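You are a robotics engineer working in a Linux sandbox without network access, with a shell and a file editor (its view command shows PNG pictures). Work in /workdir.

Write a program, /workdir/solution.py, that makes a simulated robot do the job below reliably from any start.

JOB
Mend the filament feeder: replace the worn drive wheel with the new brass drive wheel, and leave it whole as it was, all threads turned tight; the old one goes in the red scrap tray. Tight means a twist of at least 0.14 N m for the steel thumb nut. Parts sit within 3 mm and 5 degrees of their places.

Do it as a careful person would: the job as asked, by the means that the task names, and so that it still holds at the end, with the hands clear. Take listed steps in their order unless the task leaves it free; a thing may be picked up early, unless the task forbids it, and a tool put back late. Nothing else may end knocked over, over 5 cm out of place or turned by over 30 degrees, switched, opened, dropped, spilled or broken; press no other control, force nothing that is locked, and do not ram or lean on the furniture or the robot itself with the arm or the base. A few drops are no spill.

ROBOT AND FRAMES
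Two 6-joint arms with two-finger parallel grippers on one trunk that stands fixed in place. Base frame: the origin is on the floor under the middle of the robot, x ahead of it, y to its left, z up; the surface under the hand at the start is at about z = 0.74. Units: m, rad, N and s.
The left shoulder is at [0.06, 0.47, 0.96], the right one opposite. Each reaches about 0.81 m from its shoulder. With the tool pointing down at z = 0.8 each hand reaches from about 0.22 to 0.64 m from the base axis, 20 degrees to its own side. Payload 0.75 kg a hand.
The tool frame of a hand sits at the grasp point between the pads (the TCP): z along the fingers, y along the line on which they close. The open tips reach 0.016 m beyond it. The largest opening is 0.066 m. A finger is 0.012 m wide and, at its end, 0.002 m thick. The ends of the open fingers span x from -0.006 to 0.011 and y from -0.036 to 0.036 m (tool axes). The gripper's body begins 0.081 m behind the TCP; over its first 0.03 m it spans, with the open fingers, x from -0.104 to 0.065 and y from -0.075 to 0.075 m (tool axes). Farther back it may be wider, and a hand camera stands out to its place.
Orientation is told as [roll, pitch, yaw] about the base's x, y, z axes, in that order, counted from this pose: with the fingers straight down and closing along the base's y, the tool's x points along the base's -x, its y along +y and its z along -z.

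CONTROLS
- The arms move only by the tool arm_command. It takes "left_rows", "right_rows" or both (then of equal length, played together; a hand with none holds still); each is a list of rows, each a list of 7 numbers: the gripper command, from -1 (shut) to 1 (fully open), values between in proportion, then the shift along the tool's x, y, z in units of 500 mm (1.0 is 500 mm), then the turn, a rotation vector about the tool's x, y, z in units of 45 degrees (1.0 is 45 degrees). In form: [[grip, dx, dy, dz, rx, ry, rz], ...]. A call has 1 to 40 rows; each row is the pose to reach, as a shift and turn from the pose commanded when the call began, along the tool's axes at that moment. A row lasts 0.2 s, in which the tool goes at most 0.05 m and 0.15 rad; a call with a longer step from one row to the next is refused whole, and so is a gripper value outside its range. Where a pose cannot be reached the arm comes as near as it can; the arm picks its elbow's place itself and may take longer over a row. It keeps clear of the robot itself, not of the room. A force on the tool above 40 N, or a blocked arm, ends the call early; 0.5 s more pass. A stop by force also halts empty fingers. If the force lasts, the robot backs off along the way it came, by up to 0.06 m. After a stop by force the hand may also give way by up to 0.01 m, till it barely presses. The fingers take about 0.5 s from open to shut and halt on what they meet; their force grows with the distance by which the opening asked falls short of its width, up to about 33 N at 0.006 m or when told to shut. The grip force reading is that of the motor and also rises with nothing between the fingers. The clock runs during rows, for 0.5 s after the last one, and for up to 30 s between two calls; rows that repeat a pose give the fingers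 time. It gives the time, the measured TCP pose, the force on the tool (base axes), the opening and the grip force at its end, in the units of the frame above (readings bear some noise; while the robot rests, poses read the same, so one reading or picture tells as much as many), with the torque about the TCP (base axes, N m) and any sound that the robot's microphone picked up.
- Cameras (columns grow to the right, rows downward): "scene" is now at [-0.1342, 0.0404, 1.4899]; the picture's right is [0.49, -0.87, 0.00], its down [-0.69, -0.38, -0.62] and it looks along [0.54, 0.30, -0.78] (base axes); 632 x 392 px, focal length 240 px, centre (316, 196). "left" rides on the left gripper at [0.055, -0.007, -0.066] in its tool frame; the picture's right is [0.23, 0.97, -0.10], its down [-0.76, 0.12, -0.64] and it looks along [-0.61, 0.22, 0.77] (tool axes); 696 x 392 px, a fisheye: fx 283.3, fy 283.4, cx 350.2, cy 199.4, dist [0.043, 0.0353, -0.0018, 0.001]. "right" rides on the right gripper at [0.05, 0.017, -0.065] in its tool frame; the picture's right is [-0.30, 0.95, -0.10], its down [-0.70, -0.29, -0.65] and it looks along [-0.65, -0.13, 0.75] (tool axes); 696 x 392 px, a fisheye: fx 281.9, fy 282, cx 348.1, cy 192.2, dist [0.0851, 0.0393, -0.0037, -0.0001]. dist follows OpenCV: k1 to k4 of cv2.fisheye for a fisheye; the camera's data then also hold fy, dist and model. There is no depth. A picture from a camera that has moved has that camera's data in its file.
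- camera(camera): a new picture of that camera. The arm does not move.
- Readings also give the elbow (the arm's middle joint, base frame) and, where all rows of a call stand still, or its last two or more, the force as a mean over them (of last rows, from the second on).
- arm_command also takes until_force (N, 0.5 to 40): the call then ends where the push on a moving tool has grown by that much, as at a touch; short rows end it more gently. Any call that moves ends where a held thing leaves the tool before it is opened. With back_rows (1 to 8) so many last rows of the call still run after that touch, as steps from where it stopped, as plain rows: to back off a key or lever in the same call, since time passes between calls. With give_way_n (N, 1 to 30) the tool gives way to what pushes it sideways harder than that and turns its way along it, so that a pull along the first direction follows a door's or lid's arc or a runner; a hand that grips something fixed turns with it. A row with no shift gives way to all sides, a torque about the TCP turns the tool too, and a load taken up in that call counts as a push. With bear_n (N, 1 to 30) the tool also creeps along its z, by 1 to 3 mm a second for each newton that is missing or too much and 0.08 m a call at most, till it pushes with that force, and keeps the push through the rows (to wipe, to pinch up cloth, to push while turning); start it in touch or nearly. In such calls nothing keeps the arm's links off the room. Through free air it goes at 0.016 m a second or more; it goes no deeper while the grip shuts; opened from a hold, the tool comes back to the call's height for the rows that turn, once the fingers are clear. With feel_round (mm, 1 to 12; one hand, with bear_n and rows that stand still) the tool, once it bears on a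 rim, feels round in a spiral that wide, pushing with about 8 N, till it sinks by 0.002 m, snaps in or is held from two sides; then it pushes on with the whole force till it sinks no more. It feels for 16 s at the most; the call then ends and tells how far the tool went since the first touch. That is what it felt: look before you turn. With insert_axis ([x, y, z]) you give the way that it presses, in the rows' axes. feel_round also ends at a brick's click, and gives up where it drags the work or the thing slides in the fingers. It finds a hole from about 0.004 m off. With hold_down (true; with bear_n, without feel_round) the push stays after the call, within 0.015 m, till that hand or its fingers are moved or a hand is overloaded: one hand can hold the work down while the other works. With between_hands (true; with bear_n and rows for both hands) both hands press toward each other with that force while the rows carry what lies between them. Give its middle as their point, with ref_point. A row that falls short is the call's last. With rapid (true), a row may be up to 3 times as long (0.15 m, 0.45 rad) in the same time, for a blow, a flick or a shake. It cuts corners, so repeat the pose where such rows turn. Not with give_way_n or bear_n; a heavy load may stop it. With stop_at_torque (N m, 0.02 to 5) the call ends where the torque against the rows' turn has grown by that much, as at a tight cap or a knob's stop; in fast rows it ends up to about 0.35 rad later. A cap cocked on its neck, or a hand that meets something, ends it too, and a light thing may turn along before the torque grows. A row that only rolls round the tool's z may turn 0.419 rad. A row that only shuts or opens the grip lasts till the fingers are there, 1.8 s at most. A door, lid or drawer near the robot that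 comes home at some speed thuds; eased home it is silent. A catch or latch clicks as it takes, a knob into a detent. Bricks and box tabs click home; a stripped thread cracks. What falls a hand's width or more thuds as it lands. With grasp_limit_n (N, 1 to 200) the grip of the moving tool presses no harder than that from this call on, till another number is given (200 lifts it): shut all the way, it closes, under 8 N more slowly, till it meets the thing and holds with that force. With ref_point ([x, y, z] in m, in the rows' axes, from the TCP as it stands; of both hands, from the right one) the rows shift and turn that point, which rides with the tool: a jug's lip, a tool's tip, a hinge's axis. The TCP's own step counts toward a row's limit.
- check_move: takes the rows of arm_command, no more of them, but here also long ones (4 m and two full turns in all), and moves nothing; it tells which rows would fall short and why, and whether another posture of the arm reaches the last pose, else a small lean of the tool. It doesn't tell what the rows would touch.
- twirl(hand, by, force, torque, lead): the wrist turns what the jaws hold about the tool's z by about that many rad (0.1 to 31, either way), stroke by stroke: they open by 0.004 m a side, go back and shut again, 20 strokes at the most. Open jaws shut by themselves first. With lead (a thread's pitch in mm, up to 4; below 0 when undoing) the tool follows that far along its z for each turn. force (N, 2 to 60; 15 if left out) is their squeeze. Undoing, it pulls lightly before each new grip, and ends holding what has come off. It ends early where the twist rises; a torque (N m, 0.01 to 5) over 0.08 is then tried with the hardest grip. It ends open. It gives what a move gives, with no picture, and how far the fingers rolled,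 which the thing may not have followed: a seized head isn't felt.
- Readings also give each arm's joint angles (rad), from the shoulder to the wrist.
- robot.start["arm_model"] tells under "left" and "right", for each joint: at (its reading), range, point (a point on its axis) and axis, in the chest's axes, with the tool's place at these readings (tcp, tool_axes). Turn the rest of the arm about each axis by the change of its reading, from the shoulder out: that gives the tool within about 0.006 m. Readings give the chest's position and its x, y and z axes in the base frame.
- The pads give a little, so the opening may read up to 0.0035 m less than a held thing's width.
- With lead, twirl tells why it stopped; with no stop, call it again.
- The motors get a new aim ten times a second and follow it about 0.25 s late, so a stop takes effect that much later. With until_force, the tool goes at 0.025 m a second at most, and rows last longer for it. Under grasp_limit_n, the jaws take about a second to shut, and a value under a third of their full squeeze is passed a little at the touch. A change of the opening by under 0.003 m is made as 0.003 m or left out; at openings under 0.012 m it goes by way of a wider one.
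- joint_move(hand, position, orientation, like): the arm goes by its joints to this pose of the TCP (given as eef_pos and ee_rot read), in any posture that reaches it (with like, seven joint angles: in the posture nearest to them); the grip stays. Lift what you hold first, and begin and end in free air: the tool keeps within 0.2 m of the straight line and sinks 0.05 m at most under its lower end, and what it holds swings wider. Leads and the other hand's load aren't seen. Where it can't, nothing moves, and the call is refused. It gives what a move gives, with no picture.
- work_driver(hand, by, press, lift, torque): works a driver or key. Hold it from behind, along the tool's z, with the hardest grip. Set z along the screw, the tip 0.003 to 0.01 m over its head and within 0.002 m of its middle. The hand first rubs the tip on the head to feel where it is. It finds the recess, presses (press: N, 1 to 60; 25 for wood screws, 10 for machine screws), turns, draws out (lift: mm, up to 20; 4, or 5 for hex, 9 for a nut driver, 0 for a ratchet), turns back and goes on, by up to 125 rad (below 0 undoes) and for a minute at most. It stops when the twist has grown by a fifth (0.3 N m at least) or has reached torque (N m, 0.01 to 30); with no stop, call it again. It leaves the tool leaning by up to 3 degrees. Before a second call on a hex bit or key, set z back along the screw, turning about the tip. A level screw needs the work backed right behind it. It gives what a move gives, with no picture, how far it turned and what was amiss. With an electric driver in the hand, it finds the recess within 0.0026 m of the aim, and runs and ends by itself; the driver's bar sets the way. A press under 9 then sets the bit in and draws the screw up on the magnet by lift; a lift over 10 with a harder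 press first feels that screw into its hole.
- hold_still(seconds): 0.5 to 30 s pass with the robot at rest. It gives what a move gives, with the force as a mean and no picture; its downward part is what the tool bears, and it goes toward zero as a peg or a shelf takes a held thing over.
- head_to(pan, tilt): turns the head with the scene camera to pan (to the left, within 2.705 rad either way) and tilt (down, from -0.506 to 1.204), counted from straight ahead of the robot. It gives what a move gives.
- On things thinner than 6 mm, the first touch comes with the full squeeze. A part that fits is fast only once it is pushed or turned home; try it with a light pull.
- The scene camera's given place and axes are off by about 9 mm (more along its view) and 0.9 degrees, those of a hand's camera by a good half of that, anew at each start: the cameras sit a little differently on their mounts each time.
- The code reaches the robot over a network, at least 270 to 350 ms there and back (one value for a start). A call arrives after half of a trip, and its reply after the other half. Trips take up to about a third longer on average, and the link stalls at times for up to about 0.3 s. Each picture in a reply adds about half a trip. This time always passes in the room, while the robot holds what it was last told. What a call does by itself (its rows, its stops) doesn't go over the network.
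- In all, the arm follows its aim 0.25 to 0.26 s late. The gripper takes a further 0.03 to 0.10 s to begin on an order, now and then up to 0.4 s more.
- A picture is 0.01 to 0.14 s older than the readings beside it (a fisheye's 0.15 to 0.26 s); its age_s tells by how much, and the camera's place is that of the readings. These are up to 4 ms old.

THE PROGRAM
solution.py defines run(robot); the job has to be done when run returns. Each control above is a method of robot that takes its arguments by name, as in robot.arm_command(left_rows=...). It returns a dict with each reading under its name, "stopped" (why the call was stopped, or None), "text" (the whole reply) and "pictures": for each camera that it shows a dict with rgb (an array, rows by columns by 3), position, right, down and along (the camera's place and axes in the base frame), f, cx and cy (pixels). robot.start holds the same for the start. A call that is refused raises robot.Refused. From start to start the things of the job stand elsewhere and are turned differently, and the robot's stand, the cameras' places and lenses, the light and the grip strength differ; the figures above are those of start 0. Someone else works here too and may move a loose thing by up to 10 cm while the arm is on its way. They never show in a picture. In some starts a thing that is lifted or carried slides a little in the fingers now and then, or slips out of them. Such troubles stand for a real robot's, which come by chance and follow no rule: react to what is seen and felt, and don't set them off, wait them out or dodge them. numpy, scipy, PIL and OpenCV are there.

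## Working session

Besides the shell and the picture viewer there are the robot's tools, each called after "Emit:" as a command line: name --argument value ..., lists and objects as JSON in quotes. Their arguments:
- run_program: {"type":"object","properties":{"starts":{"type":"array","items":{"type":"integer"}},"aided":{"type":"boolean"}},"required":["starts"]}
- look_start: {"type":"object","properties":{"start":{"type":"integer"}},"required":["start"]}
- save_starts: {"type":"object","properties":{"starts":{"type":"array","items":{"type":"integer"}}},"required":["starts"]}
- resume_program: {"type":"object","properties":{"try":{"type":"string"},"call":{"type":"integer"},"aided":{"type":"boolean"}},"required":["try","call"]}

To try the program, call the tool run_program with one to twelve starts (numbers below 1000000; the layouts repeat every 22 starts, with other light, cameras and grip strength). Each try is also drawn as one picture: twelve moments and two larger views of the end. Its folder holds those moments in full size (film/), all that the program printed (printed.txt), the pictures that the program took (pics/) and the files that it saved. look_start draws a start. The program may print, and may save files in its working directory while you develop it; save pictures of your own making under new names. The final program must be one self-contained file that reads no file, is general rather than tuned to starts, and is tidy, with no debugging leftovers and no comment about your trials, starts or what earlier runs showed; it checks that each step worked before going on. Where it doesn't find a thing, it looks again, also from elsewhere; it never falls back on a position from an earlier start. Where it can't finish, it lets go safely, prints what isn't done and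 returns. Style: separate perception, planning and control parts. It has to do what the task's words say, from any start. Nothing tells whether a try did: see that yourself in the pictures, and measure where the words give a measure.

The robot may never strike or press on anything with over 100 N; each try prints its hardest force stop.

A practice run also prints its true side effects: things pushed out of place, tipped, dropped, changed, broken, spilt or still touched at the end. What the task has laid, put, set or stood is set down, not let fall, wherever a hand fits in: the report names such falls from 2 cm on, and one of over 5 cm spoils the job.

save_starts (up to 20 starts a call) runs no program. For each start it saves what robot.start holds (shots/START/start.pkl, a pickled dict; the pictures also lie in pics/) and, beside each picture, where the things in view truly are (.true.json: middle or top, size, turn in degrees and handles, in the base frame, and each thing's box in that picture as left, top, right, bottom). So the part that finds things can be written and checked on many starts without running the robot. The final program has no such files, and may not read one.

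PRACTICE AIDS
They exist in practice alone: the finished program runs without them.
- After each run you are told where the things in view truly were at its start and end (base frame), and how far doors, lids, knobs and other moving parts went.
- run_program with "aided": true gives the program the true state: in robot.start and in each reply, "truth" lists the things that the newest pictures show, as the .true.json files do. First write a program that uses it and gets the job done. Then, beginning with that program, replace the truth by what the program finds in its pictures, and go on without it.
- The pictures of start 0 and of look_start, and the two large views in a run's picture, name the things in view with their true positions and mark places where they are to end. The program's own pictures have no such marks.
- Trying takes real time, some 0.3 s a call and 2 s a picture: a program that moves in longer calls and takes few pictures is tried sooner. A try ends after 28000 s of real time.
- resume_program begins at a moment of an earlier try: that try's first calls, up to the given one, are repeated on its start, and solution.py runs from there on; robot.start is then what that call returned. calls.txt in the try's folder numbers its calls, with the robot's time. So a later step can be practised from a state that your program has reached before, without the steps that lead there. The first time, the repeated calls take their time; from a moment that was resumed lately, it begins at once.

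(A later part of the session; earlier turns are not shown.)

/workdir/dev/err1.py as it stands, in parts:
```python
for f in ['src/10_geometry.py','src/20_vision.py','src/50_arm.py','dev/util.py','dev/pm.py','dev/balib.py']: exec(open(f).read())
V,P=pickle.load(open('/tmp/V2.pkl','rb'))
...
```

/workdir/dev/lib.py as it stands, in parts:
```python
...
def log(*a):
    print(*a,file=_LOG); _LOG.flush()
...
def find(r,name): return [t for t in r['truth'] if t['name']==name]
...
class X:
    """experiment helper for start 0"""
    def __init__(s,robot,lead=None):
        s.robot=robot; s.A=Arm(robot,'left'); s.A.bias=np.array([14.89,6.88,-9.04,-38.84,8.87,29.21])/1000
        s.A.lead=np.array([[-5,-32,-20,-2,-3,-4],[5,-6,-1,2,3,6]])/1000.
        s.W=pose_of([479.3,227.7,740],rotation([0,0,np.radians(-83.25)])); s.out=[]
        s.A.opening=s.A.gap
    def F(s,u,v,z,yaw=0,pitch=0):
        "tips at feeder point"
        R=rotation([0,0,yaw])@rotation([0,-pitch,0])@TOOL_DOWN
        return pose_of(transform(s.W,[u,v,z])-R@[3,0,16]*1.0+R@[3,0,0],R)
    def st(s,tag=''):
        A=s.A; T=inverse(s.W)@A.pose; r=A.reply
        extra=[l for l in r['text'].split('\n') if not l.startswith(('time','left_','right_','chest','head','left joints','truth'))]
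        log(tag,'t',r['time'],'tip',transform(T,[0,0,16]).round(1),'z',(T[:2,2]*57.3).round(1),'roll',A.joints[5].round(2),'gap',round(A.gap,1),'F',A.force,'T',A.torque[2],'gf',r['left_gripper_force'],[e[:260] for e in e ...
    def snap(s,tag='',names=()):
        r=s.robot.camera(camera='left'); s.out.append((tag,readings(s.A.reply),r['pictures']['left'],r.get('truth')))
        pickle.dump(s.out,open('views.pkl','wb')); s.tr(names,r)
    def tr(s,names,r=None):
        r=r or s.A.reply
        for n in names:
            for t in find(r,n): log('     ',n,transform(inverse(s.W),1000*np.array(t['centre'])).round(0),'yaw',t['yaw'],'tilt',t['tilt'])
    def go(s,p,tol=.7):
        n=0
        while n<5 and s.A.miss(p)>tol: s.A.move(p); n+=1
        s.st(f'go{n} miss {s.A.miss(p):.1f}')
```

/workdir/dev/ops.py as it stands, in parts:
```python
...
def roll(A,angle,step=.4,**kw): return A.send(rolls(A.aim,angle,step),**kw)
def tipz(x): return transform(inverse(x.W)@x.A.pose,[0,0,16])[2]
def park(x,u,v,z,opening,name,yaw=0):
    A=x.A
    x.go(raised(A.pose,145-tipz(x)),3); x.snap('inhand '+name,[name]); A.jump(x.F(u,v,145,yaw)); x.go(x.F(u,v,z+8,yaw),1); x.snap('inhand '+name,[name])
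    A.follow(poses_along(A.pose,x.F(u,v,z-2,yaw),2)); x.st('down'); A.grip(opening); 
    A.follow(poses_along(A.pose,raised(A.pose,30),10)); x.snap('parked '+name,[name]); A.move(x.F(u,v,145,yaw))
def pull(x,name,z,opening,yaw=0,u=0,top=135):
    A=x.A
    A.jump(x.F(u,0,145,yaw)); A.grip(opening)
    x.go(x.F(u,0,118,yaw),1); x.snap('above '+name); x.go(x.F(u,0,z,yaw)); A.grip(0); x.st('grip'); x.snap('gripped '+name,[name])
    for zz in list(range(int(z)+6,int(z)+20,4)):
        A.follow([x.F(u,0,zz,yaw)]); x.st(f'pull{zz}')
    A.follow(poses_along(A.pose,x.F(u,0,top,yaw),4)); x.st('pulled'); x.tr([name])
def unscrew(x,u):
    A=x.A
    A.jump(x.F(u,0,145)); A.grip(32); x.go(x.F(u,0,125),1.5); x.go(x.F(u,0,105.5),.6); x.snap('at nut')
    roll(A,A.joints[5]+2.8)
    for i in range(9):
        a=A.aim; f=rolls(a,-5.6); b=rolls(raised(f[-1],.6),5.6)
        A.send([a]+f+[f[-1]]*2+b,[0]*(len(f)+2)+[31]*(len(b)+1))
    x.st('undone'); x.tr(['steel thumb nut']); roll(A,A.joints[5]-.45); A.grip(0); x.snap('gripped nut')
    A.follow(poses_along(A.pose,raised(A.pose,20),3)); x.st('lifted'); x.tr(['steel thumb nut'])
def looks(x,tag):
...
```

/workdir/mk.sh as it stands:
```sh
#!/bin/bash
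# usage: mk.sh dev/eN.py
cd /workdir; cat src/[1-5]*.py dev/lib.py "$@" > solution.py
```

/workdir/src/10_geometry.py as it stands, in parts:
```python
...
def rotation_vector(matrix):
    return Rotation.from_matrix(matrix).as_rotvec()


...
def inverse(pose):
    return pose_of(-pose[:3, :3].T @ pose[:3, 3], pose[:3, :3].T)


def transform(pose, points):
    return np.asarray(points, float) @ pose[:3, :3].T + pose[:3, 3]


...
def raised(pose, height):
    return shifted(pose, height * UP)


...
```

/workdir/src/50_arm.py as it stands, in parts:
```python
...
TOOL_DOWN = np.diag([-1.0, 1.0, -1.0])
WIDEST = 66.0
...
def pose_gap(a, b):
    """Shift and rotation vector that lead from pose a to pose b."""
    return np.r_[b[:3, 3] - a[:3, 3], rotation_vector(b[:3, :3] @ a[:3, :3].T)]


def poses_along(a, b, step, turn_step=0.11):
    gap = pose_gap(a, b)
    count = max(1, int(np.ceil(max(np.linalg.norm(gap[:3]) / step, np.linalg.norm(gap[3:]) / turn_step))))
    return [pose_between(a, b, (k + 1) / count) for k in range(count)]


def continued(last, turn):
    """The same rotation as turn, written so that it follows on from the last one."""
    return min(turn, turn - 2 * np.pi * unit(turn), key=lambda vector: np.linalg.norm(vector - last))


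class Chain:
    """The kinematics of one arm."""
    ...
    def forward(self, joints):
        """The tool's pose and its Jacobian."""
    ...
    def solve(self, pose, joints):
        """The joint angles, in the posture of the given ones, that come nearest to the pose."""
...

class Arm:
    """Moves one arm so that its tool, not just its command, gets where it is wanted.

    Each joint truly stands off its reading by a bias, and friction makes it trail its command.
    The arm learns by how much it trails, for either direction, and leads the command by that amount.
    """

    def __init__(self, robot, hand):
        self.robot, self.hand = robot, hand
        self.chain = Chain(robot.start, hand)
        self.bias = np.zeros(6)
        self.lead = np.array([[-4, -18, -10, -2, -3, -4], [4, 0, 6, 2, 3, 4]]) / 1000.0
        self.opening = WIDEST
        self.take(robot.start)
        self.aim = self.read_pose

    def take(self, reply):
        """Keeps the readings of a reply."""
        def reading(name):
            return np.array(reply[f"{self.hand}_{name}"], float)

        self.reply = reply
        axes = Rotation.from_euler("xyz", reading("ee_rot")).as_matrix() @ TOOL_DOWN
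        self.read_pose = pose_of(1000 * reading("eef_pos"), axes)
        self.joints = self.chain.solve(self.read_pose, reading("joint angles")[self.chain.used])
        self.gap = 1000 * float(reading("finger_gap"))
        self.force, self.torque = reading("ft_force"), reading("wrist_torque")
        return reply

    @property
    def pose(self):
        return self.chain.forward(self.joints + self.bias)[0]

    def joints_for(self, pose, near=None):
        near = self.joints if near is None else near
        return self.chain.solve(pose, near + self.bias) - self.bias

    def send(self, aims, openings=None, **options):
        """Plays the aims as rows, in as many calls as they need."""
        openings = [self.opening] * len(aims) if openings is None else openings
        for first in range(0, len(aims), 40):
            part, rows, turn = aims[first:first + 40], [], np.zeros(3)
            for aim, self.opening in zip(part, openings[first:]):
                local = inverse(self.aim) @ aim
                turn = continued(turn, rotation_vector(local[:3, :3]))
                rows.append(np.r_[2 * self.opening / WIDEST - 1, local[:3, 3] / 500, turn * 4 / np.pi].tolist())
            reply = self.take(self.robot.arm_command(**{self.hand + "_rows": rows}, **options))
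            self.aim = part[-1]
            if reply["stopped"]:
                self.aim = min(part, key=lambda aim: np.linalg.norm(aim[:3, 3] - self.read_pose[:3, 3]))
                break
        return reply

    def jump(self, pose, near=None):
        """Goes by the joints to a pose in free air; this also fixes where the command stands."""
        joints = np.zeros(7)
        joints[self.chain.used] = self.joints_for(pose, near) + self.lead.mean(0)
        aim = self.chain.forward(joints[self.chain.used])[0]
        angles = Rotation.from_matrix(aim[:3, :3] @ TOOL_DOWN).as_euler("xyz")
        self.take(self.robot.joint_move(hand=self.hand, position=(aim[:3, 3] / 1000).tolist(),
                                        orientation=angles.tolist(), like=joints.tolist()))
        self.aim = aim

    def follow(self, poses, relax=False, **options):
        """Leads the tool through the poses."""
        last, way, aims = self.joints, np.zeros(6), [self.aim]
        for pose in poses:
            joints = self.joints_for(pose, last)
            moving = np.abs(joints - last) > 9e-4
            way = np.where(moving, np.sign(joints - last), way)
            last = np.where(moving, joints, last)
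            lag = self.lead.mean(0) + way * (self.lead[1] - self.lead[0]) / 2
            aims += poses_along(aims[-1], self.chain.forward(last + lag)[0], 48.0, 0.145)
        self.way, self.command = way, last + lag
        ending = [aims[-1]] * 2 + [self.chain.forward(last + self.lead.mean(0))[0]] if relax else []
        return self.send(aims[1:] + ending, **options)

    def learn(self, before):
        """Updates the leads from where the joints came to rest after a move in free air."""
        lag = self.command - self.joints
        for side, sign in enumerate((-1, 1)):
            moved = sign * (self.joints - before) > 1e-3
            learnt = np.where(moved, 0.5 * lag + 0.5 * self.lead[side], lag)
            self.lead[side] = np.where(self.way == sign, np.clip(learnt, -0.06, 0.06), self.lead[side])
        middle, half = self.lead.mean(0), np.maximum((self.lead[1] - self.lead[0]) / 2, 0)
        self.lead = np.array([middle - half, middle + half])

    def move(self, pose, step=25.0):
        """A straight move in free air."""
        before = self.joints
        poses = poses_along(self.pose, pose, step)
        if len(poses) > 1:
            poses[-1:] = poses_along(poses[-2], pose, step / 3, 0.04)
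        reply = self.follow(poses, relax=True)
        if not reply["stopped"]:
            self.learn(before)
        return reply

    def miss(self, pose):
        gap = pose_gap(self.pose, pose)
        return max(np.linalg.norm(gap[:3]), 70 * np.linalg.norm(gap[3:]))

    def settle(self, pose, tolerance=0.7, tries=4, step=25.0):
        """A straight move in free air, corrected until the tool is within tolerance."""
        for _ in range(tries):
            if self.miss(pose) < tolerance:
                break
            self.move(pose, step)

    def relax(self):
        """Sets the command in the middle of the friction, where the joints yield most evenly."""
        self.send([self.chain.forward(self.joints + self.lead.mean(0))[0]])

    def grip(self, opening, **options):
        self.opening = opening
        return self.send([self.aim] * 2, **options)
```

View /tmp/m.png

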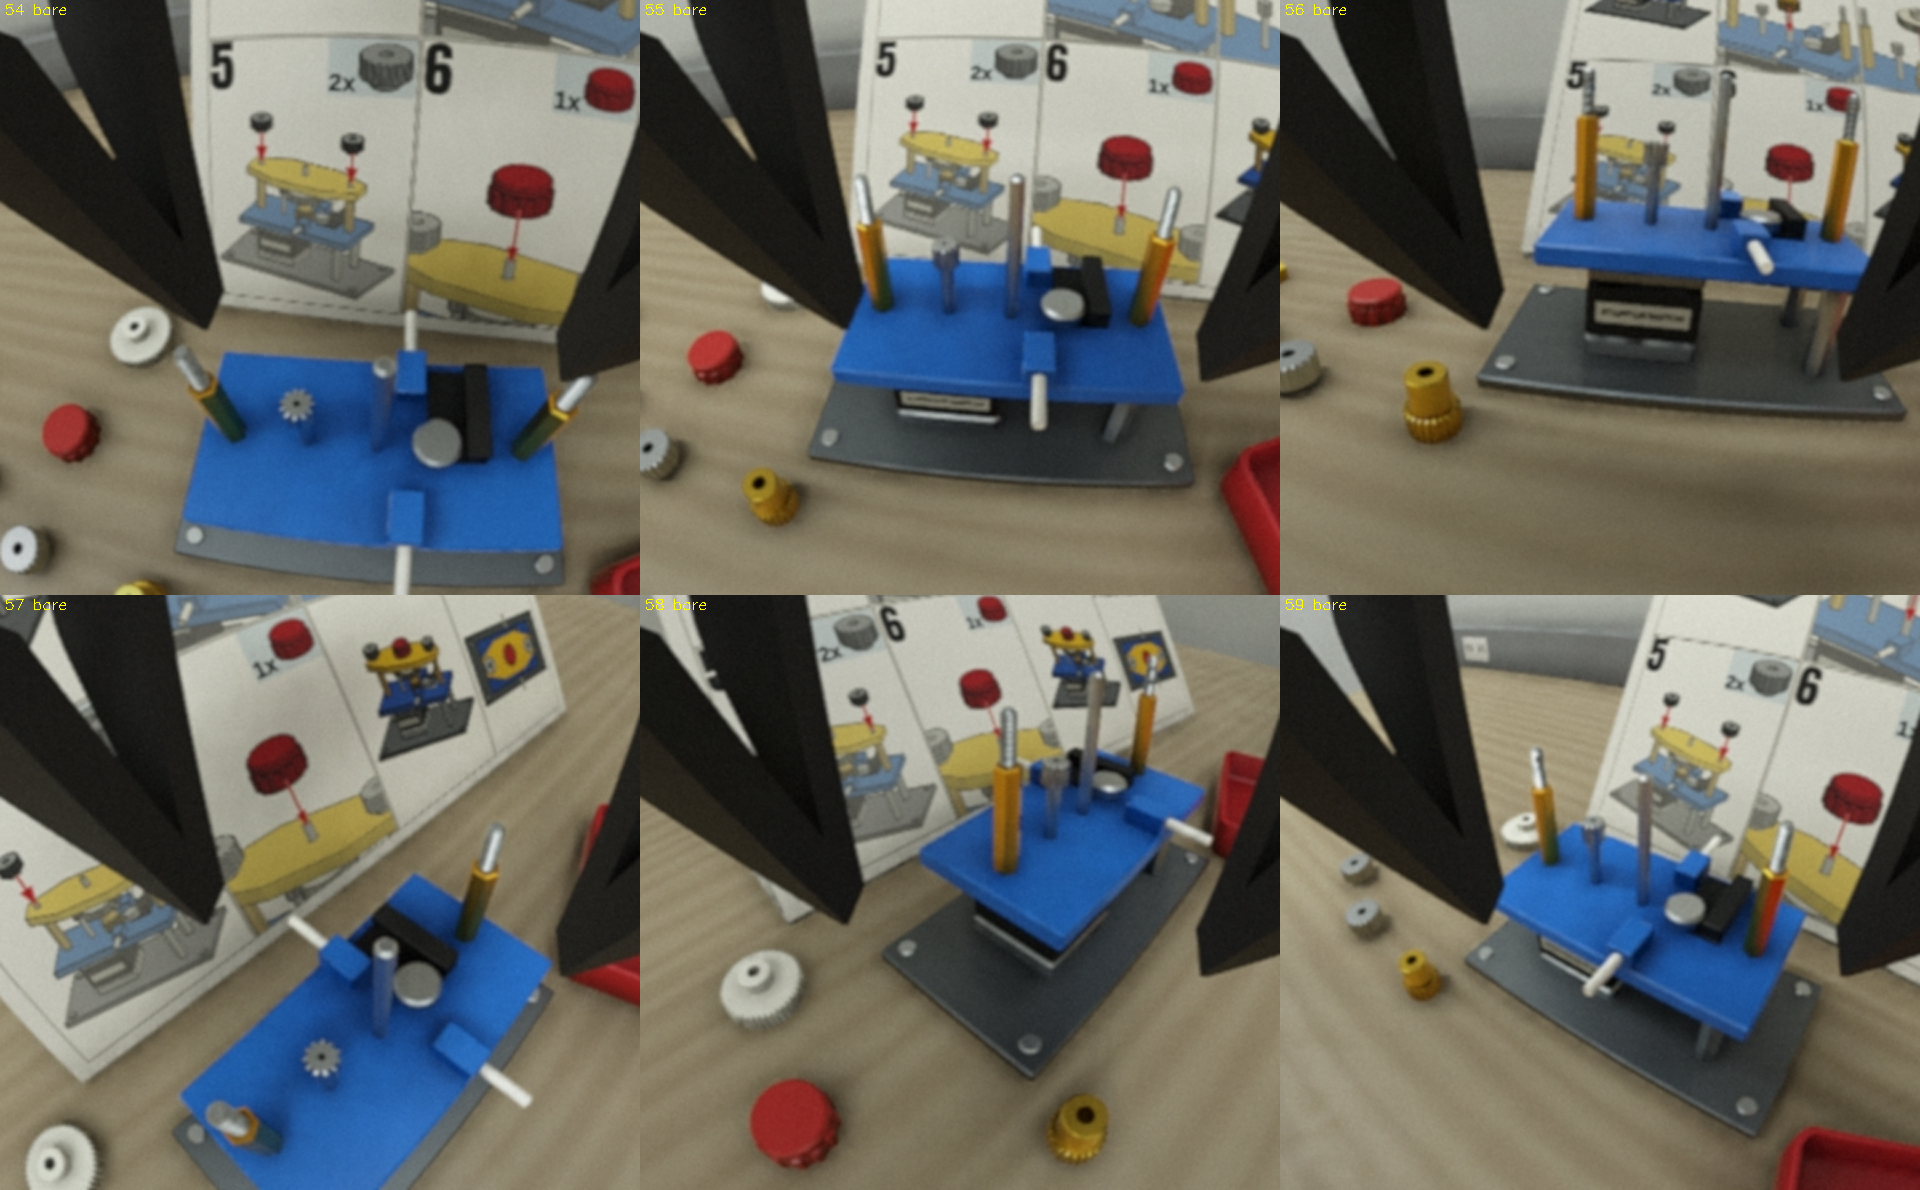

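```bash
cd /workdir && python3 - <<'E'
s=open('src/50_arm.py').read()
a=s.index('class Arm:')
s=s[:a]+'''class Arm:
    """Moves one arm so that its tool, not just its command, gets where it is wanted.

    Each joint truly stands off its reading by a bias. Its weight makes it sag from its command, and
    friction makes it trail by a play either way. The arm learns both and leads the command by them.
    """

    PLAY = np.array([5.5, 13.0, 7.5, 2.0, 1.5, 4.5]) / 1000
    FINE_JOINTS = [1, 3, 4, 5]

    def __init__(self, robot, hand):
        self.robot, self.hand = robot, hand
        self.chain = Chain(robot.start, hand)
        self.bias = np.zeros(6)
        self.sag = np.array([0.0, -15.0, -11.0, 0.0, 0.0, 0.0]) / 1000
        self.play = self.PLAY.copy()
        self.opening = WIDEST
        self.take(robot.start)
        self.aim = self.chain.forward(self.joints + self.sag)[0]

    def take(self, reply):
        """Keeps the readings of a reply."""
        def reading(name):
            return np.array(reply[f"{self.hand}_{name}"], float)

        self.reply = reply
        joints = reading("joint angles")[self.chain.used]
        pose, jacobian = self.chain.forward(joints)
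        rows, error = jacobian[:3], 1000 * reading("eef_pos") - pose[:3, 3]
        self.joints = joints + rows.T @ np.linalg.solve(rows @ rows.T + 400.0 ** 2 * np.eye(3), error)
        self.gap = 1000 * float(reading("finger_gap"))
        self.force, self.torque = reading("ft_force"), reading("wrist_torque")
        return reply

    @property
    def pose(self):
        return self.chain.forward(self.joints + self.bias)[0]

    def joints_for(self, pose, near=None):
        near = self.joints if near is None else near
        return self.chain.solve(pose, near + self.bias) - self.bias

    def send(self, aims, openings=None, **options):
        """Plays the aims as rows, in as many calls as they need."""
        openings = [self.opening] * len(aims) if openings is None else openings
        for first in range(0, len(aims), 40):
            part, rows, turn = aims[first:first + 40], [], np.zeros(3)
            for aim, self.opening in zip(part, openings[first:]):
                local = inverse(self.aim) @ aim
                turn = continued(turn, rotation_vector(local[:3, :3]))
                rows.append(np.r_[2 * self.opening / WIDEST - 1, local[:3, 3] / 500, turn * 4 / np.pi].tolist())
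            reply = self.take(self.robot.arm_command(**{self.hand + "_rows": rows}, **options))
            self.aim = part[-1]
            if reply["stopped"]:
                reached = self.chain.forward(self.joints)[0]
                self.aim = min(part, key=lambda aim: distance(aim, reached))
                break
        return reply

    def jump(self, pose, near=None):
        """Goes by the joints to a pose in free air; this also fixes where the command stands."""
        joints = np.zeros(7)
        joints[self.chain.used] = self.joints_for(pose, near) + self.sag
        aim = self.chain.forward(joints[self.chain.used])[0]
        angles = Rotation.from_matrix(aim[:3, :3] @ TOOL_DOWN).as_euler("xyz")
        self.take(self.robot.joint_move(hand=self.hand, position=(aim[:3, 3] / 1000).tolist(),
                                        orientation=angles.tolist(), like=joints.tolist()))
        self.aim = aim

    def drive(self, path, free=True, **options):
        """Leads the joints along a path; after one in free air they rest in the middle of their play."""
        before = last = self.joints
        way, aims = np.zeros(6), [self.aim]
        for joints in path:
            moving = np.abs(joints - last) > 9e-4
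            way = np.where(moving, np.sign(joints - last), way)
            last = np.where(moving, joints, last)
            aims += poses_along(aims[-1], self.chain.forward(last + self.sag + way * self.play)[0], 48.0, 0.145)
        if free:
            aims += [aims[-1]] * 2 + [self.chain.forward(last + self.sag)[0]]
        reply = self.send(aims[1:], **options)
        if free and not reply["stopped"]:
            short = np.clip(last - self.joints, -0.008, 0.008) * ((way != 0) | (np.abs(self.joints - before) > 0.002))
            self.sag += 0.3 * short
            self.play = np.clip(self.play + 0.1 * way * short, 0.5 * self.PLAY, 1.6 * self.PLAY)
        return reply

    def follow(self, poses, free=True, **options):
        path = [self.joints]
        for pose in poses:
            path.append(self.joints_for(pose, path[-1]))
        return self.drive(path[1:], free, **options)

    def move(self, pose, step=25.0):
        """A straight move in free air."""
        poses = poses_along(self.pose, pose, step)
        if len(poses) > 1:
            poses[-1:] = poses_along(poses[-2], pose, step / 3, 0.04)
        return self.follow(poses)

    def trimmed(self, shift, twist, point):
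        """Joints that shift a point of the tool a little, using the joints with the finest effect."""
        pose, jacobian = self.chain.forward(self.joints + self.bias)
        lever = pose[:3, :3] @ point
        rows = np.vstack([jacobian[:3] + np.cross(jacobian[3:].T, lever).T, 100 * jacobian[5]])[:, self.FINE_JOINTS]
        joints = self.joints.copy()
        joints[self.FINE_JOINTS] += np.linalg.solve(rows.T @ rows + 400 * np.eye(4), rows.T @ np.r_[shift, 100 * twist])
        return joints

    def settle(self, pose, across=0.7, height=1.0, point=(0, 0, 10), tries=6, step=25.0):
        """Moves in free air, and corrects until a point of the tool is within tolerance."""
        for attempt in range(tries + 1):
            shift = transform(pose, point) - transform(self.pose, point)
            turn = pose_gap(self.pose, pose)[3:]
            askew = np.linalg.norm(turn) > 0.02
            if np.hypot(*shift[:2]) < across and abs(shift[2]) < height and not askew:
                return True
            if attempt == tries:
                return False
            if askew or np.linalg.norm(shift[:2]) > 2.5 or abs(shift[2]) > 5:
                reply = self.move(pose, step)
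            else:
                shift[2] *= abs(shift[2]) > 0.7 * height
                reply = self.drive([self.trimmed(shift, turn[2] * (abs(turn[2]) > 0.008), point)])
            if reply["stopped"]:
                return False

    def relax(self):
        """Sets the command in the middle of the play, where the joints yield most evenly."""
        return self.send(poses_along(self.aim, self.chain.forward(self.joints + self.sag)[0], 48.0))

    def grip(self, opening, **options):
        self.opening = opening
        return self.send([self.aim] * 2, **options)
'''
s=s.replace('''def poses_along(''','''def distance(a, b):
    """How far apart two poses are, a radian counting as 100 mm."""
    return float(np.linalg.norm(pose_gap(a, b) * [1, 1, 1, 100, 100, 100]))


def poses_along(''')
open('src/50_arm.py','w').write(s)
s=open('dev/lib.py').read()
s=s.replace("        s.A.lead=np.array([[-5,-32,-20,-2,-3,-4],[5,-6,-1,2,3,6]])/1000.\n","")
a=s.index('    def go(s,p,tol=.7):')
s=s[:a]+'''    def go(s,p,tol=.7):
        t=s.A.reply['time']; ok=s.A.settle(p,tol,max(tol,1)); g=pose_gap(s.A.pose,p)
        log('go',ok,round(s.A.reply['time']-t,1),(transform(p,[0,0,10])-transform(s.A.pose,[0,0,10])).round(1),(g[3:]*1000).round(0),'sag',(s.A.sag*1000).round(0),'play',(s.A.play*1000).round(1))
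'''
open('dev/lib.py','w').write(s)
s=open('dev/ops.py').read()
s=s.replace("A.follow(poses_along(A.pose,x.F(u,v,z-2,yaw),2))","A.follow(poses_along(A.pose,x.F(u,v,z-2,yaw),2),False)").replace("A.follow([x.F(u,0,zz,yaw)])","A.follow([x.F(u,0,zz,yaw)],False)").replace("x.F(u,0,top,yaw),4))","x.F(u,0,top,yaw),4),False)").replace("raised(A.pose,30),10))","raised(A.pose,30),10),False)").replace("raised(A.pose,20),3))","raised(A.pose,20),3),False)")
s+='''
def where(x,name,near=None):
    L=[transform(inverse(x.W),1000*np.array(t['centre'])) for t in find(x.snapr,name)]
    return L[0] if near is None else min(L,key=lambda p:np.linalg.norm(p[:2]-near))
def pick(x,name,u,v,z,opening,yaw=0):
    A=x.A; A.jump(x.F(u,v,145,yaw)); A.grip(opening); x.go(x.F(u,v,35,yaw),1.5); x.snap('over '+name,[name])
    x.go(x.F(u,v,z,yaw),.8); A.grip(0); x.st('grip'); A.follow(poses_along(A.pose,raised(A.pose,20),5),False); A.move(x.F(u,v,150,yaw)); x.snap('inhand '+name,[name])
def descend(x,u,v,z0,z1,yaw=0,step=3,name=None):
    A=x.A
    for z in np.arange(z0,z1-.1,-step):
        A.follow(poses_along(A.pose,x.F(u,v,z,yaw),1.5),False); x.st(f'to{z:.0f}')
        if name: x.tr([name])
        if A.force[2]>22: break
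'''
open('dev/ops.py','w').write(s)
s=open('dev/lib.py').read()
s=s.replace("s.tr(names,r)","s.tr(names,r); s.snapr=r")
open('dev/lib.py','w').write(s)
E
cat > dev/e10.py <<'E'
def run(robot):
    x=X(robot);A=x.A; B='brass drive wheel'; y=-.9
    b=transform(inverse(x.W),[405,305,740])
    pick(x,B,b[0],b[1],12,30,y)
    A.jump(x.F(0,0,150,y)); x.go(x.F(0,0,126,y),.5); x.snap('over shaft',[B])
    for du,dv in [(0,0),(1,0),(0,-1.5),(2,0),(0,2.5),(-3,0),(0,-3.5)]:
        x.go(x.F(du,dv,126,y),.5); x.tr([B]); log('offset',du,dv)
        descend(x,du,dv,120,112,y,4); x.tr([B])
        A.follow(poses_along(A.pose,raised(A.pose,130-tipz(x)),3),False); A.relax()
    x.go(x.F(0,0,126,y),.5); descend(x,0,0,115,75,y,10); descend(x,0,0,70,56,y,2); x.snap('seated',[B]); A.relax(); A.grip(24); x.tr([B])
    A.follow(poses_along(A.pose,x.F(0,0,145,y),8),False); x.snap('done',[B])
E
./mk.sh dev/ops.py dev/e10.py
```

```text
(no output)
```

Emit:
resume_program --try "009_start0" --call 327 --aided true

```text
start 0: the program ran to its end; ended at 805 s after 98 calls; force stops 0; side effects: none; picture: runs/011_start0/film.png
truly, at the start (base frame, m): brass drive wheel middle [0.405, 0.305, 0.751], turned -143.0 degrees; white gear middle [0.479, 0.228, 0.824], turned -83.0 degrees; feeder cover middle [0.479, 0.228, 0.837], turned -83.0 degrees; steel thumb nut middle [0.474, 0.275, 0.848], turned 58.0 degrees; steel thumb nut middle [0.485, 0.18, 0.849], turned 144.0 degrees; red hand wheel middle [0.479, 0.228, 0.849], turned -83.0 degrees; worn drive wheel middle [0.479, 0.228, 0.805], turned -83.0 degrees; scrap top [0.434, 0.068, 0.744], turned -68.0 degrees; red scrap tray middle [0.434, 0.068, 0.752], turned -68.0 degrees; leaflet middle [0.658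, 0.133, 0.871], turned -88.0 degrees
truly, at the end (base frame, m): brass drive wheel middle [0.48, 0.228, 0.805], turned -144.0 degrees; white gear middle [0.525, 0.362, 0.748], turned -83.0 degrees; feeder cover middle [0.46, 0.517, 0.744], turned -83.0 degrees; steel thumb nut middle [0.403, 0.369, 0.747], turned 41.0 degrees; steel thumb nut middle [0.419, 0.42, 0.747], turned 134.0 degrees; red hand wheel middle [0.463, 0.375, 0.747], turned -83.0 degrees; worn drive wheel middle [0.436, 0.069, 0.755], turned -82.0 degrees; scrap top [0.434, 0.068, 0.744], turned -68.0 degrees; leaflet middle [0.658, 0.133, 0.871], turned -88.0 degrees; red scrap tray middle [0.434, 0.068, 0.752], turned -68.0 degrees
```

```bash
cd /workdir; cat $(ls -d runs/011*)/log.txt | cut -c1-200 | sed 's/roll [-0-9.]* //; s/ gf [0-9.]*//; s/  */ /g'
```

```text
go True 2.8 [ 0.7 -0.6 0.4] [-1. -1. 1.] sag [ 0. -15. -12. -0. 0. 1.] play [ 5.5 13. 7.2 2. 1.4 4.3]
 brass drive wheel [-85. -65. 11.] yaw -143.0 tilt 0
go True 2.1 [-0.7 0.2 0.8] [ 0. 1. -4.] sag [ 0. -16. -11. -0. 1. -1.] play [ 5.5 12.7 7.4 2. 1.2 3.9]
grip t 654.5 tip [-85.6 -63.5 11.2] z [-0.1 0.2] gap 12.8 F [-0.7 1.2 -0.5] T -0.02 []
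 brass drive wheel [-86. -64. 151.] yaw -143.0 tilt 0
go True 4.8 [-0.2 0. 0.6] [-1. 1. 3.] sag [ -0. -18. -11. 1. 1. 1.] play [ 5.4 12.5 7.3 2.4 0.8 3.9]
 brass drive wheel [ -0. -0. 125.] yaw -143.0 tilt 0
go True 0.0 [-0.2 0. 0.6] [-1. 1. 3.] sag [ -0. -18. -11. 1. 1. 1.] play [ 5.4 12.5 7.3 2.4 0.8 3.9]
 brass drive wheel [ -0. -0. 125.] yaw -143.0 tilt 0
offset 0 0
to120 t 668.2 tip [ 0.2 -0.2 121.3] z [-0. -0.] gap 12.8 F [ 0.6 -0.8 2.7] T -0.09 []
to116 t 669.8 tip [ 0.5 0.1 115.4] z [-0.1 -0.1] gap 12.8 F [ 0.4 -1.2 0.9] T -0.05 []
to112 t 671.2 tip [ 0.3 0.2 111.8] z [-0. 0.] gap 12.8 F [0.6 0.1 1.5] T -0.06 []
 brass drive wheel [ -0. -0. 112.] yaw -143.0 tilt 0
go False 9.7 [-0.2 -0.5 -0.4] [-2. -1. -4.] sag [ -0. -22. -11. -0. -0. 1.] play [ 5.4 13. 7.3 1.9 1.1 4.2]
 brass drive wheel [ -0. -0. 126.] yaw -143.0 tilt 0
offset 1 0
to120 t 686.1 tip [ 0.7 0.8 120.2] z [-0.1 -0. ] gap 12.8 F [ 1.4 -0.3 1.1] T -0.01 []
to116 t 687.5 tip [ 0.8 0.6 116.1] z [0.1 0.2] gap 12.8 F [ 0.2 -0.8 1.1] T -0.03 []
to112 t 689.0 tip [ 0.8 0.2 112.3] z [-0.1 -0.1] gap 12.8 F [ 0.4 -0.4 1.4] T -0.1 []
 brass drive wheel [ 1. -0. 112.] yaw -143.0 tilt 0
go True 1.6 [ 0. -0.1 -0.3] [ -5. -12. -1.] sag [ -0. -21. -11. -0. -0. 1.] play [ 5.4 13.1 7.3 1.9 1. 4.2]
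 brass drive wheel [ -0. -1. 126.] yaw -143.0 tilt 1
offset 0 -1.5
to120 t 695.5 tip [ 0. -1. 121.9] z [0.1 0. ] gap 12.8 F [ 3.6 -2.6 6.1] T 0.04 []
to116 t 697.1 tip [ 0.5 -0.3 117.5] z [0.2 0.3] gap 12.8 F [ 1.9 -0.3 2.4] T -0.04 []
to112 t 698.8 tip [ 0.5 0. 113.3] z [0.2 0.3] gap 12.8 F [ 0.7 -0.7 1.7] T -0.01 []
 brass drive wheel [ -0. -0. 113.] yaw -143.0 tilt 0
go False 9.8 [ 1.5 -0.8 0.6] [ 4. -5. -4.] sag [ -0. -21. -11. 1. 1. -0.] play [ 5.4 13.3 7.3 2.1 1.5 4.5]
 brass drive wheel [ 1. -1. 125.] yaw -143.0 tilt 0
offset 2 0
to120 t 713.3 tip [ 1.7 0.1 121.2] z [ 0.2 -0.1] gap 12.8 F [-1.4 2.3 2. ] T 0.08 []
to116 t 715.0 tip [ 1.3 0.3 116.4] z [0. 0.1] gap 12.8 F [ 1.5 -0.1 1.8] T 0.04 []
to112 t 716.4 tip [ 0.8 -0.2 111.6] z [-0.2 -0.1] gap 12.8 F [-0.1 0.7 0.9] T 0.09 []
 brass drive wheel [ 1. -0. 111.] yaw -143.0 tilt 0
go False 10.0 [ 0.6 -0.3 -0.2] [-2. -1. -3.] sag [ -0. -20. -11. -1. -3. -1.] play [ 5.4 13.4 7.3 2.2 1.9 5. ]
 brass drive wheel [ -1. 2. 126.] yaw -143.0 tilt 0
offset 0 2.5
to120 t 731.6 tip [ 0.5 3.4 121.8] z [0.1 0.3] gap 12.8 F [0.1 0.3 4.1] T 0.08 []
to116 t 733.2 tip [ 0.9 4.3 121.6] z [0.2 0.6] gap 12.8 F [ 1.3 -0.7 12.1] T 0.08 []
to112 t 735.5 tip [ 2.2 5.4 121.3] z [0.6 0.9] gap 12.8 F [-0.2 0.3 14.3] T -0.03 []
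 brass drive wheel [ 1. 5. 122.] yaw -143.0 tilt 2
go True 3.3 [-0.2 -0.4 -0.1] [-1. 1. 1.] sag [ -0. -20. -11. 0. -1. -1.] play [ 5.4 13.3 7.4 2.5 2. 4.9]
 brass drive wheel [ -4. 0. 126.] yaw -143.0 tilt 3
offset -3 0
to120 t 743.1 tip [ -2.8 0.7 121.8] z [0. 0.1] gap 12.8 F [-0.9 1.6 5.1] T 0.01 []
to116 t 744.8 tip [ -1.9 1.8 121.8] z [0.2 0.4] gap 12.8 F [-0.5 0.5 9.4] T 0.0 []
to112 t 747.1 tip [ -0.9 2.8 121.5] z [0.5 0.7] gap 12.8 F [-0.5 0.6 15.5] T -0.01 []
 brass drive wheel [ -2. 2. 122.] yaw -143.0 tilt 2
go True 6.5 [-0. 0.2 -0.3] [-2. 2. -1.] sag [ -1. -20. -11. -1. -0. -1.] play [ 5.2 13.3 7.2 2.6 2. 4.8]
 brass drive wheel [ -1. -4. 126.] yaw -143.0 tilt 3
offset 0 -3.5
to120 t 758.0 tip [ 0.8 -3. 121.9] z [0. 0.1] gap 12.8 F [ 0.7 -0.2 6.8] T 0.0 []
to116 t 759.6 tip [ 1.5 -2. 121.6] z [0.4 0.3] gap 12.8 F [ 1. -2.2 11.3] T -0.01 []
to112 t 761.9 tip [ 2. -1. 121.5] z [0.6 0.7] gap 12.8 F [ 0.3 -0.7 14.8] T 0.02 []
 brass drive wheel [ 1. -1. 122.] yaw -143.0 tilt 2
go False 9.8 [-1.2 0.7 -0.4] [ 1. 17. 4.] sag [ -1. -20. -11. -1. 1. -0.] play [ 5.2 13.7 7.2 2.3 1.8 5.1]
to115 t 776.6 tip [ 1.1 0.5 115.4] z [0.4 0.4] gap 12.8 F [ 0.8 -1. 1.2] T -0.01 []
to105 t 778.9 tip [ 1.1 0.4 105.3] z [0.2 0.2] gap 12.8 F [-0.5 -1. 1.3] T -0.07 []
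to95 t 781.1 tip [ 1.1 0.4 93.8] z [0.3 0.3] gap 12.8 F [ 2.1 -1.3 1.4] T -0.03 []
to85 t 783.1 tip [ 0.9 0.5 85.6] z [0.2 0.3] gap 12.8 F [ 1.5 -0.9 2.3] T -0.06 []
to75 t 785.6 tip [ 1.1 0.5 75.1] z [0.2 0.3] gap 12.8 F [ 1. -1.5 0.9] T 0.07 []
to70 t 787.2 tip [ 1.1 0.3 70.2] z [0.3 0.1] gap 12.8 F [ 0.5 -1.9 2.4] T 0.03 []
to68 t 788.5 tip [ 0.8 0.4 68. ] z [0.1 0.2] gap 12.8 F [ 1.3 -0.1 1.9] T -0.01 []
to66 t 789.7 tip [ 1.4 0.4 66. ] z [0.2 0. ] gap 12.8 F [ 1.2 -1.7 2.3] T 0.01 []
to64 t 791.0 tip [ 1.3 0.7 65. ] z [0.3 0.1] gap 12.8 F [ 2.1 -2.1 7.4] T 0.02 []
to62 t 792.4 tip [ 1.4 0.9 64.9] z [0.3 0.2] gap 12.8 F [ 1. -0.8 10.2] T 0.04 []
to60 t 794.0 tip [ 1.3 1. 64.9] z [0.3 0.4] gap 12.8 F [ 0.7 0.3 12.4] T 0.01 []
to58 t 795.9 tip [ 1.1 1. 65. ] z [0.3 0.5] gap 12.8 F [-2.5 1.7 12.1] T -0.02 []
to56 t 798.2 tip [ 1.2 1. 65. ] z [0.3 0.5] gap 12.8 F [-4.2 1.2 13.9] T 0.03 []
 brass drive wheel [-0. 1. 65.] yaw -144.0 tilt 1
 brass drive wheel [-0. 1. 65.] yaw -144.0 tilt 0
 brass drive wheel [-0. 1. 65.] yaw -144.0 tilt 0
```

```bash
cd /workdir && cat >> dev/ops.py <<'E'
def up(x,z,step=5):
    A=x.A; A.follow(poses_along(A.pose,raised(A.pose,z-tipz(x)),step),False)
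def screw(x,u,name='steel thumb nut'):
    A=x.A
    A.jump(x.F(u,0,150)); x.go(x.F(u,0,120),.7); x.snap('over stud',[name])
    descend(x,u,0,114,106,0,4); x.tr([name]); A.relax(); A.grip(31); x.tr([name]); x.go(x.F(u,0,110),.7)
    roll(A,A.joints[5]-2.8)
    for i in range(12):
        A.grip(0); a=A.aim; A.send([raised(a,-6)]); r=roll(A,5.6,stop_at_torque=.12); x.st('tighten'); x.tr([name])
        if r['stopped']: break
        A.send([raised(A.aim,6-.7)]); A.grip(31); roll(A,A.joints[5]-2.8)
    for i in range(10):
        roll(A,.06); x.st('more'); x.tr([name])
    A.relax(); A.grip(31); up(x,145); x.snap('tight',[name])
E
cat > dev/e11.py <<'E'
def run(robot):
    x=X(robot);A=x.A; G='white gear'; y=-.9; A.sag[1]=-.019
    f=lambda p: transform(inverse(x.W),[p[0],p[1],740])
    b=f([525,362]); pick(x,G,b[0],b[1],1.5,50,y)
    A.jump(x.F(0,0,150,y)); x.go(x.F(0,0,116,y)); x.snap('over shaft',[G])
    descend(x,0,0,108,92,y,8)
    for dy in (0,.05,.1,.15):
        A.follow([x.F(0,0,90,y+dy)],False); descend(x,0,0,84,74,y+dy,5); x.tr([G]); 
        if dy<.15: up(x,92)
    x.snap('seated',[G]); A.relax(); A.grip(48); up(x,145); x.snap('done',[G])
    C='feeder cover'; y=np.radians(-83.25)
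    b=f([460,517]); pick(x,C,b[0],b[1],1.5,66,y)
    A.jump(x.F(0,0,150,y)); x.go(x.F(0,0,116,y)); x.snap('over shaft',[C])
    descend(x,0,0,110,90,y,4,C); x.snap('seated',[C]); A.relax(); A.grip(66); up(x,145); x.snap('done',[C])
    N='steel thumb nut'
    b=f([403,369]); pick(x,N,b[0],b[1],4,36); screw(x,-48)
E
./mk.sh dev/ops.py dev/e11.py
```

```text
(no output)
```

Emit:
resume_program --try "011_start0" --call 98 --aided true

```text
start 0: the program ran to its end; ended at 532 s after 143 calls; force stops 0; side effects: none; picture: runs/012_start0/film.png
truly, at the start (base frame, m): brass drive wheel middle [0.405, 0.305, 0.751], turned -143.0 degrees; white gear middle [0.479, 0.228, 0.824], turned -83.0 degrees; feeder cover middle [0.479, 0.228, 0.837], turned -83.0 degrees; steel thumb nut middle [0.474, 0.275, 0.848], turned 58.0 degrees; steel thumb nut middle [0.485, 0.18, 0.849], turned 144.0 degrees; red hand wheel middle [0.479, 0.228, 0.849], turned -83.0 degrees; worn drive wheel middle [0.479, 0.228, 0.805], turned -83.0 degrees; scrap top [0.434, 0.068, 0.744], turned -68.0 degrees; red scrap tray middle [0.434, 0.068, 0.752], turned -68.0 degrees; leaflet middle [0.658, 0.133, 0.871], turned -88.0 degrees
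truly, at the end (base frame, m): brass drive wheel middle [0.405, 0.305, 0.751], turned -143.0 degrees; white gear middle [0.479, 0.228, 0.824], turned -83.0 degrees; feeder cover middle [0.479, 0.228, 0.837], turned -83.0 degrees; steel thumb nut middle [0.474, 0.275, 0.848], turned 21.0 degrees; steel thumb nut middle [0.419, 0.42, 0.747], turned 135.0 degrees; red hand wheel middle [0.463, 0.375, 0.747], turned -83.0 degrees; worn drive wheel middle [0.479, 0.228, 0.805], turned -83.0 degrees; scrap top [0.434, 0.068, 0.744], turned -68.0 degrees; leaflet middle [0.658, 0.133, 0.871], turned -88.0 degrees; red scrap tray middle [0.434, 0.068, 0.752], turned -68.0 degrees
```

```bash
cd /workdir; tail -1 runs/011_start0/calls.txt; cat $(ls -d runs/012*)/log.txt | grep -v 'nut \[-19' | cut -c1-200 | sed 's/ gf [0-9.]*//; s/  */ /g; s/ sag.*//'
```

```text
425 804.5 s camera
go True 2.9 [ 0.8 -0.3 0.3] [ 0. -4. 4.]
 white gear [-0. -0. 84.] yaw -83.0 tilt 0
go True 2.5 [ 0.4 -0.5 1. ] [-2. -3. 1.]
grip t 268.9 tip [-128.1 61.4 0.5] z [-0. -0.] roll -0.7 gap 0.0 F [-1. -0.1 -0.4] T 0.01 []
 white gear [-0. -0. 84.] yaw -83.0 tilt 0
go True 2.3 [ 0.4 0.1 -0.1] [-0. 1. -4.]
 white gear [-0. -0. 84.] yaw -83.0 tilt 0
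to108 t 280.2 tip [ 0.3 1. 110.3] z [-0. 0.3] roll -0.4 gap 0.0 F [-0.5 0.7 6.7] T 0.07 []
to100 t 282.5 tip [ 0.6 1.4 110.1] z [0. 0.4] roll -0.4 gap 0.0 F [-3.3 2.6 16.9] T 0.0 []
to92 t 285.9 tip [ 0.6 1.6 110.1] z [0.3 0.7] roll -0.4 gap 0.0 F [-7.4 4.4 24.2] T -0.01 []
to84 t 291.4 tip [ 0.6 1.7 109.9] z [0.6 1.1] roll -0.4 gap 0.0 F [-11.8 7.9 34.3] T 0.1 []
 white gear [-0. -0. 84.] yaw -83.0 tilt 0
to84 t 298.6 tip [ 0.4 2.1 109.9] z [0.7 1.2] roll -0.36 gap 0.0 F [-16.7 10.3 30.1] T -0.09 []
 white gear [-0. -0. 84.] yaw -83.0 tilt 0
to84 t 305.8 tip [ 0.5 1.9 110.1] z [0.8 1.1] roll -0.31 gap 0.0 F [-12.5 8.9 30. ] T -0.11 []
 white gear [-0. -0. 84.] yaw -83.0 tilt 0
to84 t 312.9 tip [ 0.5 2.2 109.9] z [0.7 1.1] roll -0.26 gap 0.0 F [-12.5 9.6 28.6] T -0.03 []
 white gear [-0. -0. 84.] yaw -83.0 tilt 0
 white gear [-0. -0. 84.] yaw -83.0 tilt 0
 white gear [-0. -0. 84.] yaw -83.0 tilt 0
go True 4.5 [ 0.1 -0.8 -0.6] [ 1. -9. -1.]
 feeder cover [-0. -0. 97.] yaw -83.0 tilt 0
go True 4.4 [ 0.1 0.3 -0. ] [-4. -3. 4.]
grip t 332.6 tip [-289.4 14.2 1.5] z [-0.3 -0.3] roll -1.6 gap 0.0 F [-2.2 -0.6 -0.6] T 0.03 []
 feeder cover [-0. -0. 97.] yaw -83.0 tilt 0
go True 8.8 [ 0. -0.6 -0.5] [-1. -1. -1.]
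 feeder cover [-0. -0. 97.] yaw -83.0 tilt 0
to110 t 350.7 tip [ -0.9 0.4 110.8] z [-0.1 0.1] roll -0.96 gap 0.0 F [ 0.8 -0.5 2.1] T 0.02 []
 feeder cover [-0. -0. 97.] yaw -83.0 tilt 0
to106 t 352.4 tip [ -0.4 0.4 110.7] z [-0.1 0.2] roll -0.96 gap 0.0 F [-0.1 0.6 9.8] T -0.02 []
 feeder cover [-0. -0. 97.] yaw -83.0 tilt 0
to102 t 354.4 tip [ -0.5 0.4 110.5] z [-0. 0.2] roll -0.96 gap 0.0 F [-0.9 0.9 15.4] T -0.04 []
 feeder cover [-0. -0. 97.] yaw -83.0 tilt 0
to98 t 357.0 tip [ -0.7 0.8 110.4] z [0.1 0.4] roll -0.96 gap 0.0 F [-4.9 2.5 19.7] T -0.01 []
 feeder cover [-0. -0. 97.] yaw -83.0 tilt 0
to94 t 360.1 tip [ -0.7 0.8 110.6] z [0.3 0.6] roll -0.96 gap 0.0 F [-6.5 4.5 21.5] T -0.08 []
 feeder cover [-0. -0. 97.] yaw -83.0 tilt 0
to90 t 363.7 tip [ -0.7 0.8 110.3] z [0.5 0.9] roll -0.96 gap 0.0 F [-9. 5.1 27.7] T -0.02 []
 feeder cover [-0. -0. 97.] yaw -83.0 tilt 0
 feeder cover [-0. -0. 97.] yaw -83.0 tilt 0
 feeder cover [-0. -0. 97.] yaw -83.0 tilt 0
go True 4.5 [ 0.4 -0.5 -1.2] [-5. -7. -0.]
 steel thumb nut [-149. -59. 7.] yaw 41.0 tilt 0
go True 4.2 [ 0.7 -0.3 0.2] [-4. -8. 0.]
grip t 383.1 tip [-149.1 -58.3 3.7] z [-0.1 0. ] roll 0.26 gap 19.4 F [-0.4 -0.2 -0.2] T 0.05 []
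 steel thumb nut [-148. -58. 155.] yaw 42.0 tilt 1
go True 8.6 [ 0.3 -0. 0.4] [-1. 3. 6.]
 steel thumb nut [-48. 0. 123.] yaw 41.0 tilt 0
to114 t 400.4 tip [-47.6 -0.4 112.7] z [ 0.1 -0.3] roll 0.41 gap 19.4 F [ 0.5 -0.3 1.9] T -0.07 []
to110 t 401.6 tip [-48.2 -0.7 110.2] z [ 0.1 -0.2] roll 0.41 gap 19.4 F [ 1. -0.6 4.7] T 0.01 []
to106 t 403.1 tip [-48.1 -0.4 110.1] z [ 0.1 -0.1] roll 0.41 gap 19.4 F [-2. 1.8 10.3] T -0.02 []
 steel thumb nut [-48. 0. 113.] yaw 42.0 tilt 0
 steel thumb nut [-48. 0. 113.] yaw 43.0 tilt 0
go True 0.0 [ 0.1 0.3 -0.2] [ 3. 0. -1.]
tighten t 415.9 tip [-47.8 0.1 109.5] z [0.3 0.2] roll -2.79 gap 19.7 F [-3.3 1.2 2.9] T 0.06 []
 steel thumb nut [-48. 0. 113.] yaw 82.0 tilt 0
tighten t 430.8 tip [-48. -0.7 108.9] z [0.2 0.1] roll -2.8 gap 19.6 F [-4.6 2.6 4.5] T 0.06 []
 steel thumb nut [-48. 0. 112.] yaw 124.0 tilt 0
tighten t 443.2 tip [-48. -1.2 107.7] z [ 0.3 -0.1] roll -2.8 gap 19.4 F [-3.8 1.8 3.7] T 0.09 []
 steel thumb nut [-48. 0. 111.] yaw 163.0 tilt 0
tighten t 456.4 tip [-48. -1.4 107.5] z [ 0.2 -0.1] roll -2.79 gap 19.7 F [-2.2 2.7 5.8] T 0.11 []
 steel thumb nut [-48. 0. 110.] yaw -157.0 tilt 0
tighten t 471.6 tip [-47.8 -0.3 107.1] z [0.3 0.1] roll -2.79 gap 19.7 F [-3.6 1.9 4.2] T 0.12 []
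 steel thumb nut [-48. 0. 110.] yaw -117.0 tilt 0
tighten t 486.2 tip [-47.9 -0.6 106.6] z [0.4 0.1] roll -2.8 gap 19.4 F [-2.9 2.5 7.3] T 0.14 []
 steel thumb nut [-48. 0. 109.] yaw -78.0 tilt 0
tighten t 500.1 tip [-47.9 -0.8 106.3] z [0.3 0. ] roll -2.79 gap 19.7 F [-2. 1.6 6.6] T 0.06 []
 steel thumb nut [-48. 0. 108.] yaw -38.0 tilt 0
tighten t 514.2 tip [-47.8 0.8 105.5] z [0.6 0.4] roll -2.66 gap 19.4 F [ 0.1 -0.1 1.4] T -0.33 ['stopped in row 14 (left hand): the torque grew by the amount asked; the commanded pose is n
 steel thumb nut [-48. 0. 108.] yaw 18.0 tilt 0
more t 515.3 tip [-47.8 0.8 105.5] z [0.6 0.4] roll -2.69 gap 19.4 F [ 2. -1.1 0.6] T 0.33 []
 steel thumb nut [-48. 0. 108.] yaw 18.0 tilt 0
more t 516.3 tip [-47.8 0.8 105.5] z [0.6 0.4] roll -2.74 gap 19.4 F [ 1.8 -1.1 1.3] T 0.38 []
 steel thumb nut [-48. 0. 108.] yaw 18.0 tilt 0
more t 517.4 tip [-47.8 1.3 105.5] z [0.5 0.5] roll -2.8 gap 19.4 F [ 2. -1.2 0.3] T 0.4 []
 steel thumb nut [-48. 0. 108.] yaw 16.0 tilt 0
more t 518.5 tip [-47.6 1.3 105.5] z [0.6 0.5] roll -2.86 gap 19.4 F [ 1.6 -1.1 -0.3] T 0.42 []
 steel thumb nut [-48. 0. 108.] yaw 14.0 tilt 0
more t 519.5 tip [-47.3 1.9 105.5] z [0.7 0.6] roll -2.92 gap 19.6 F [ 3.1 -2.1 0.2] T 0.39 []
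 steel thumb nut [-48. 0. 108.] yaw 14.0 tilt 0
more t 520.5 tip [-47.3 2.1 105.6] z [0.8 0.6] roll -2.99 gap 19.6 F [ 1.8 -2.4 0.2] T 0.39 []
 steel thumb nut [-48. 0. 108.] yaw 14.0 tilt 0
more t 521.6 tip [-46.7 2.7 105.6] z [0.8 0.8] roll -3.05 gap 19.4 F [ 3.9 -2.5 0.2] T 0.19 []
 steel thumb nut [-48. 0. 108.] yaw 13.0 tilt 0
more t 522.6 tip [-46.6 2.7 105.6] z [0.8 0.8] roll -3.05 gap 19.4 F [ 4. -2.5 1. ] T 0.19 ['left hand out of reach, approached as far as the arm can: row 1 (row 1: joint 6 at its end (1 i
 steel thumb nut [-48. 0. 108.] yaw 13.0 tilt 0
more t 523.7 tip [-46.4 2.6 105.6] z [0.4 1.1] roll -3.05 gap 19.4 F [ 0.8 0.9 -0.9] T 0.14 ['left hand out of reach, approached as far as the arm can: row 1 (row 1: joint 6 at its end (1 i
 steel thumb nut [-48. 0. 108.] yaw 13.0 tilt 0
more t 524.7 tip [-46.5 2.7 105.7] z [0.3 1.2] roll -3.05 gap 19.4 F [ 3.7 -0.4 -0.2] T 0.08 ['left hand out of reach, approached as far as the arm can: row 1 (row 1: joint 6 at its end (1 i
 steel thumb nut [-48. 0. 108.] yaw 13.0 tilt 0
 steel thumb nut [-48. 0. 108.] yaw 21.0 tilt 0
```

```bash
cd /workdir && python3 - <<'E'
s=open('dev/e11.py').read()
s=s.replace('''    b=f([403,369]); pick(x,N,b[0],b[1],4,36); screw(x,-48)
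''','''    H='red hand wheel'; b=f([463,375]); pick(x,H,b[0],b[1],2,44)
    A.jump(x.F(0,0,150)); x.go(x.F(0,0,116)); x.snap('over shaft',[H])
    descend(x,0,0,110,90,0,2,H); x.snap('seated',[H]); A.relax(); A.grip(44); up(x,145); x.snap('done',[H])
''')
open('dev/e11.py','w').write(s)
E
./mk.sh dev/ops.py dev/e11.py
```

```text
(no output)
```

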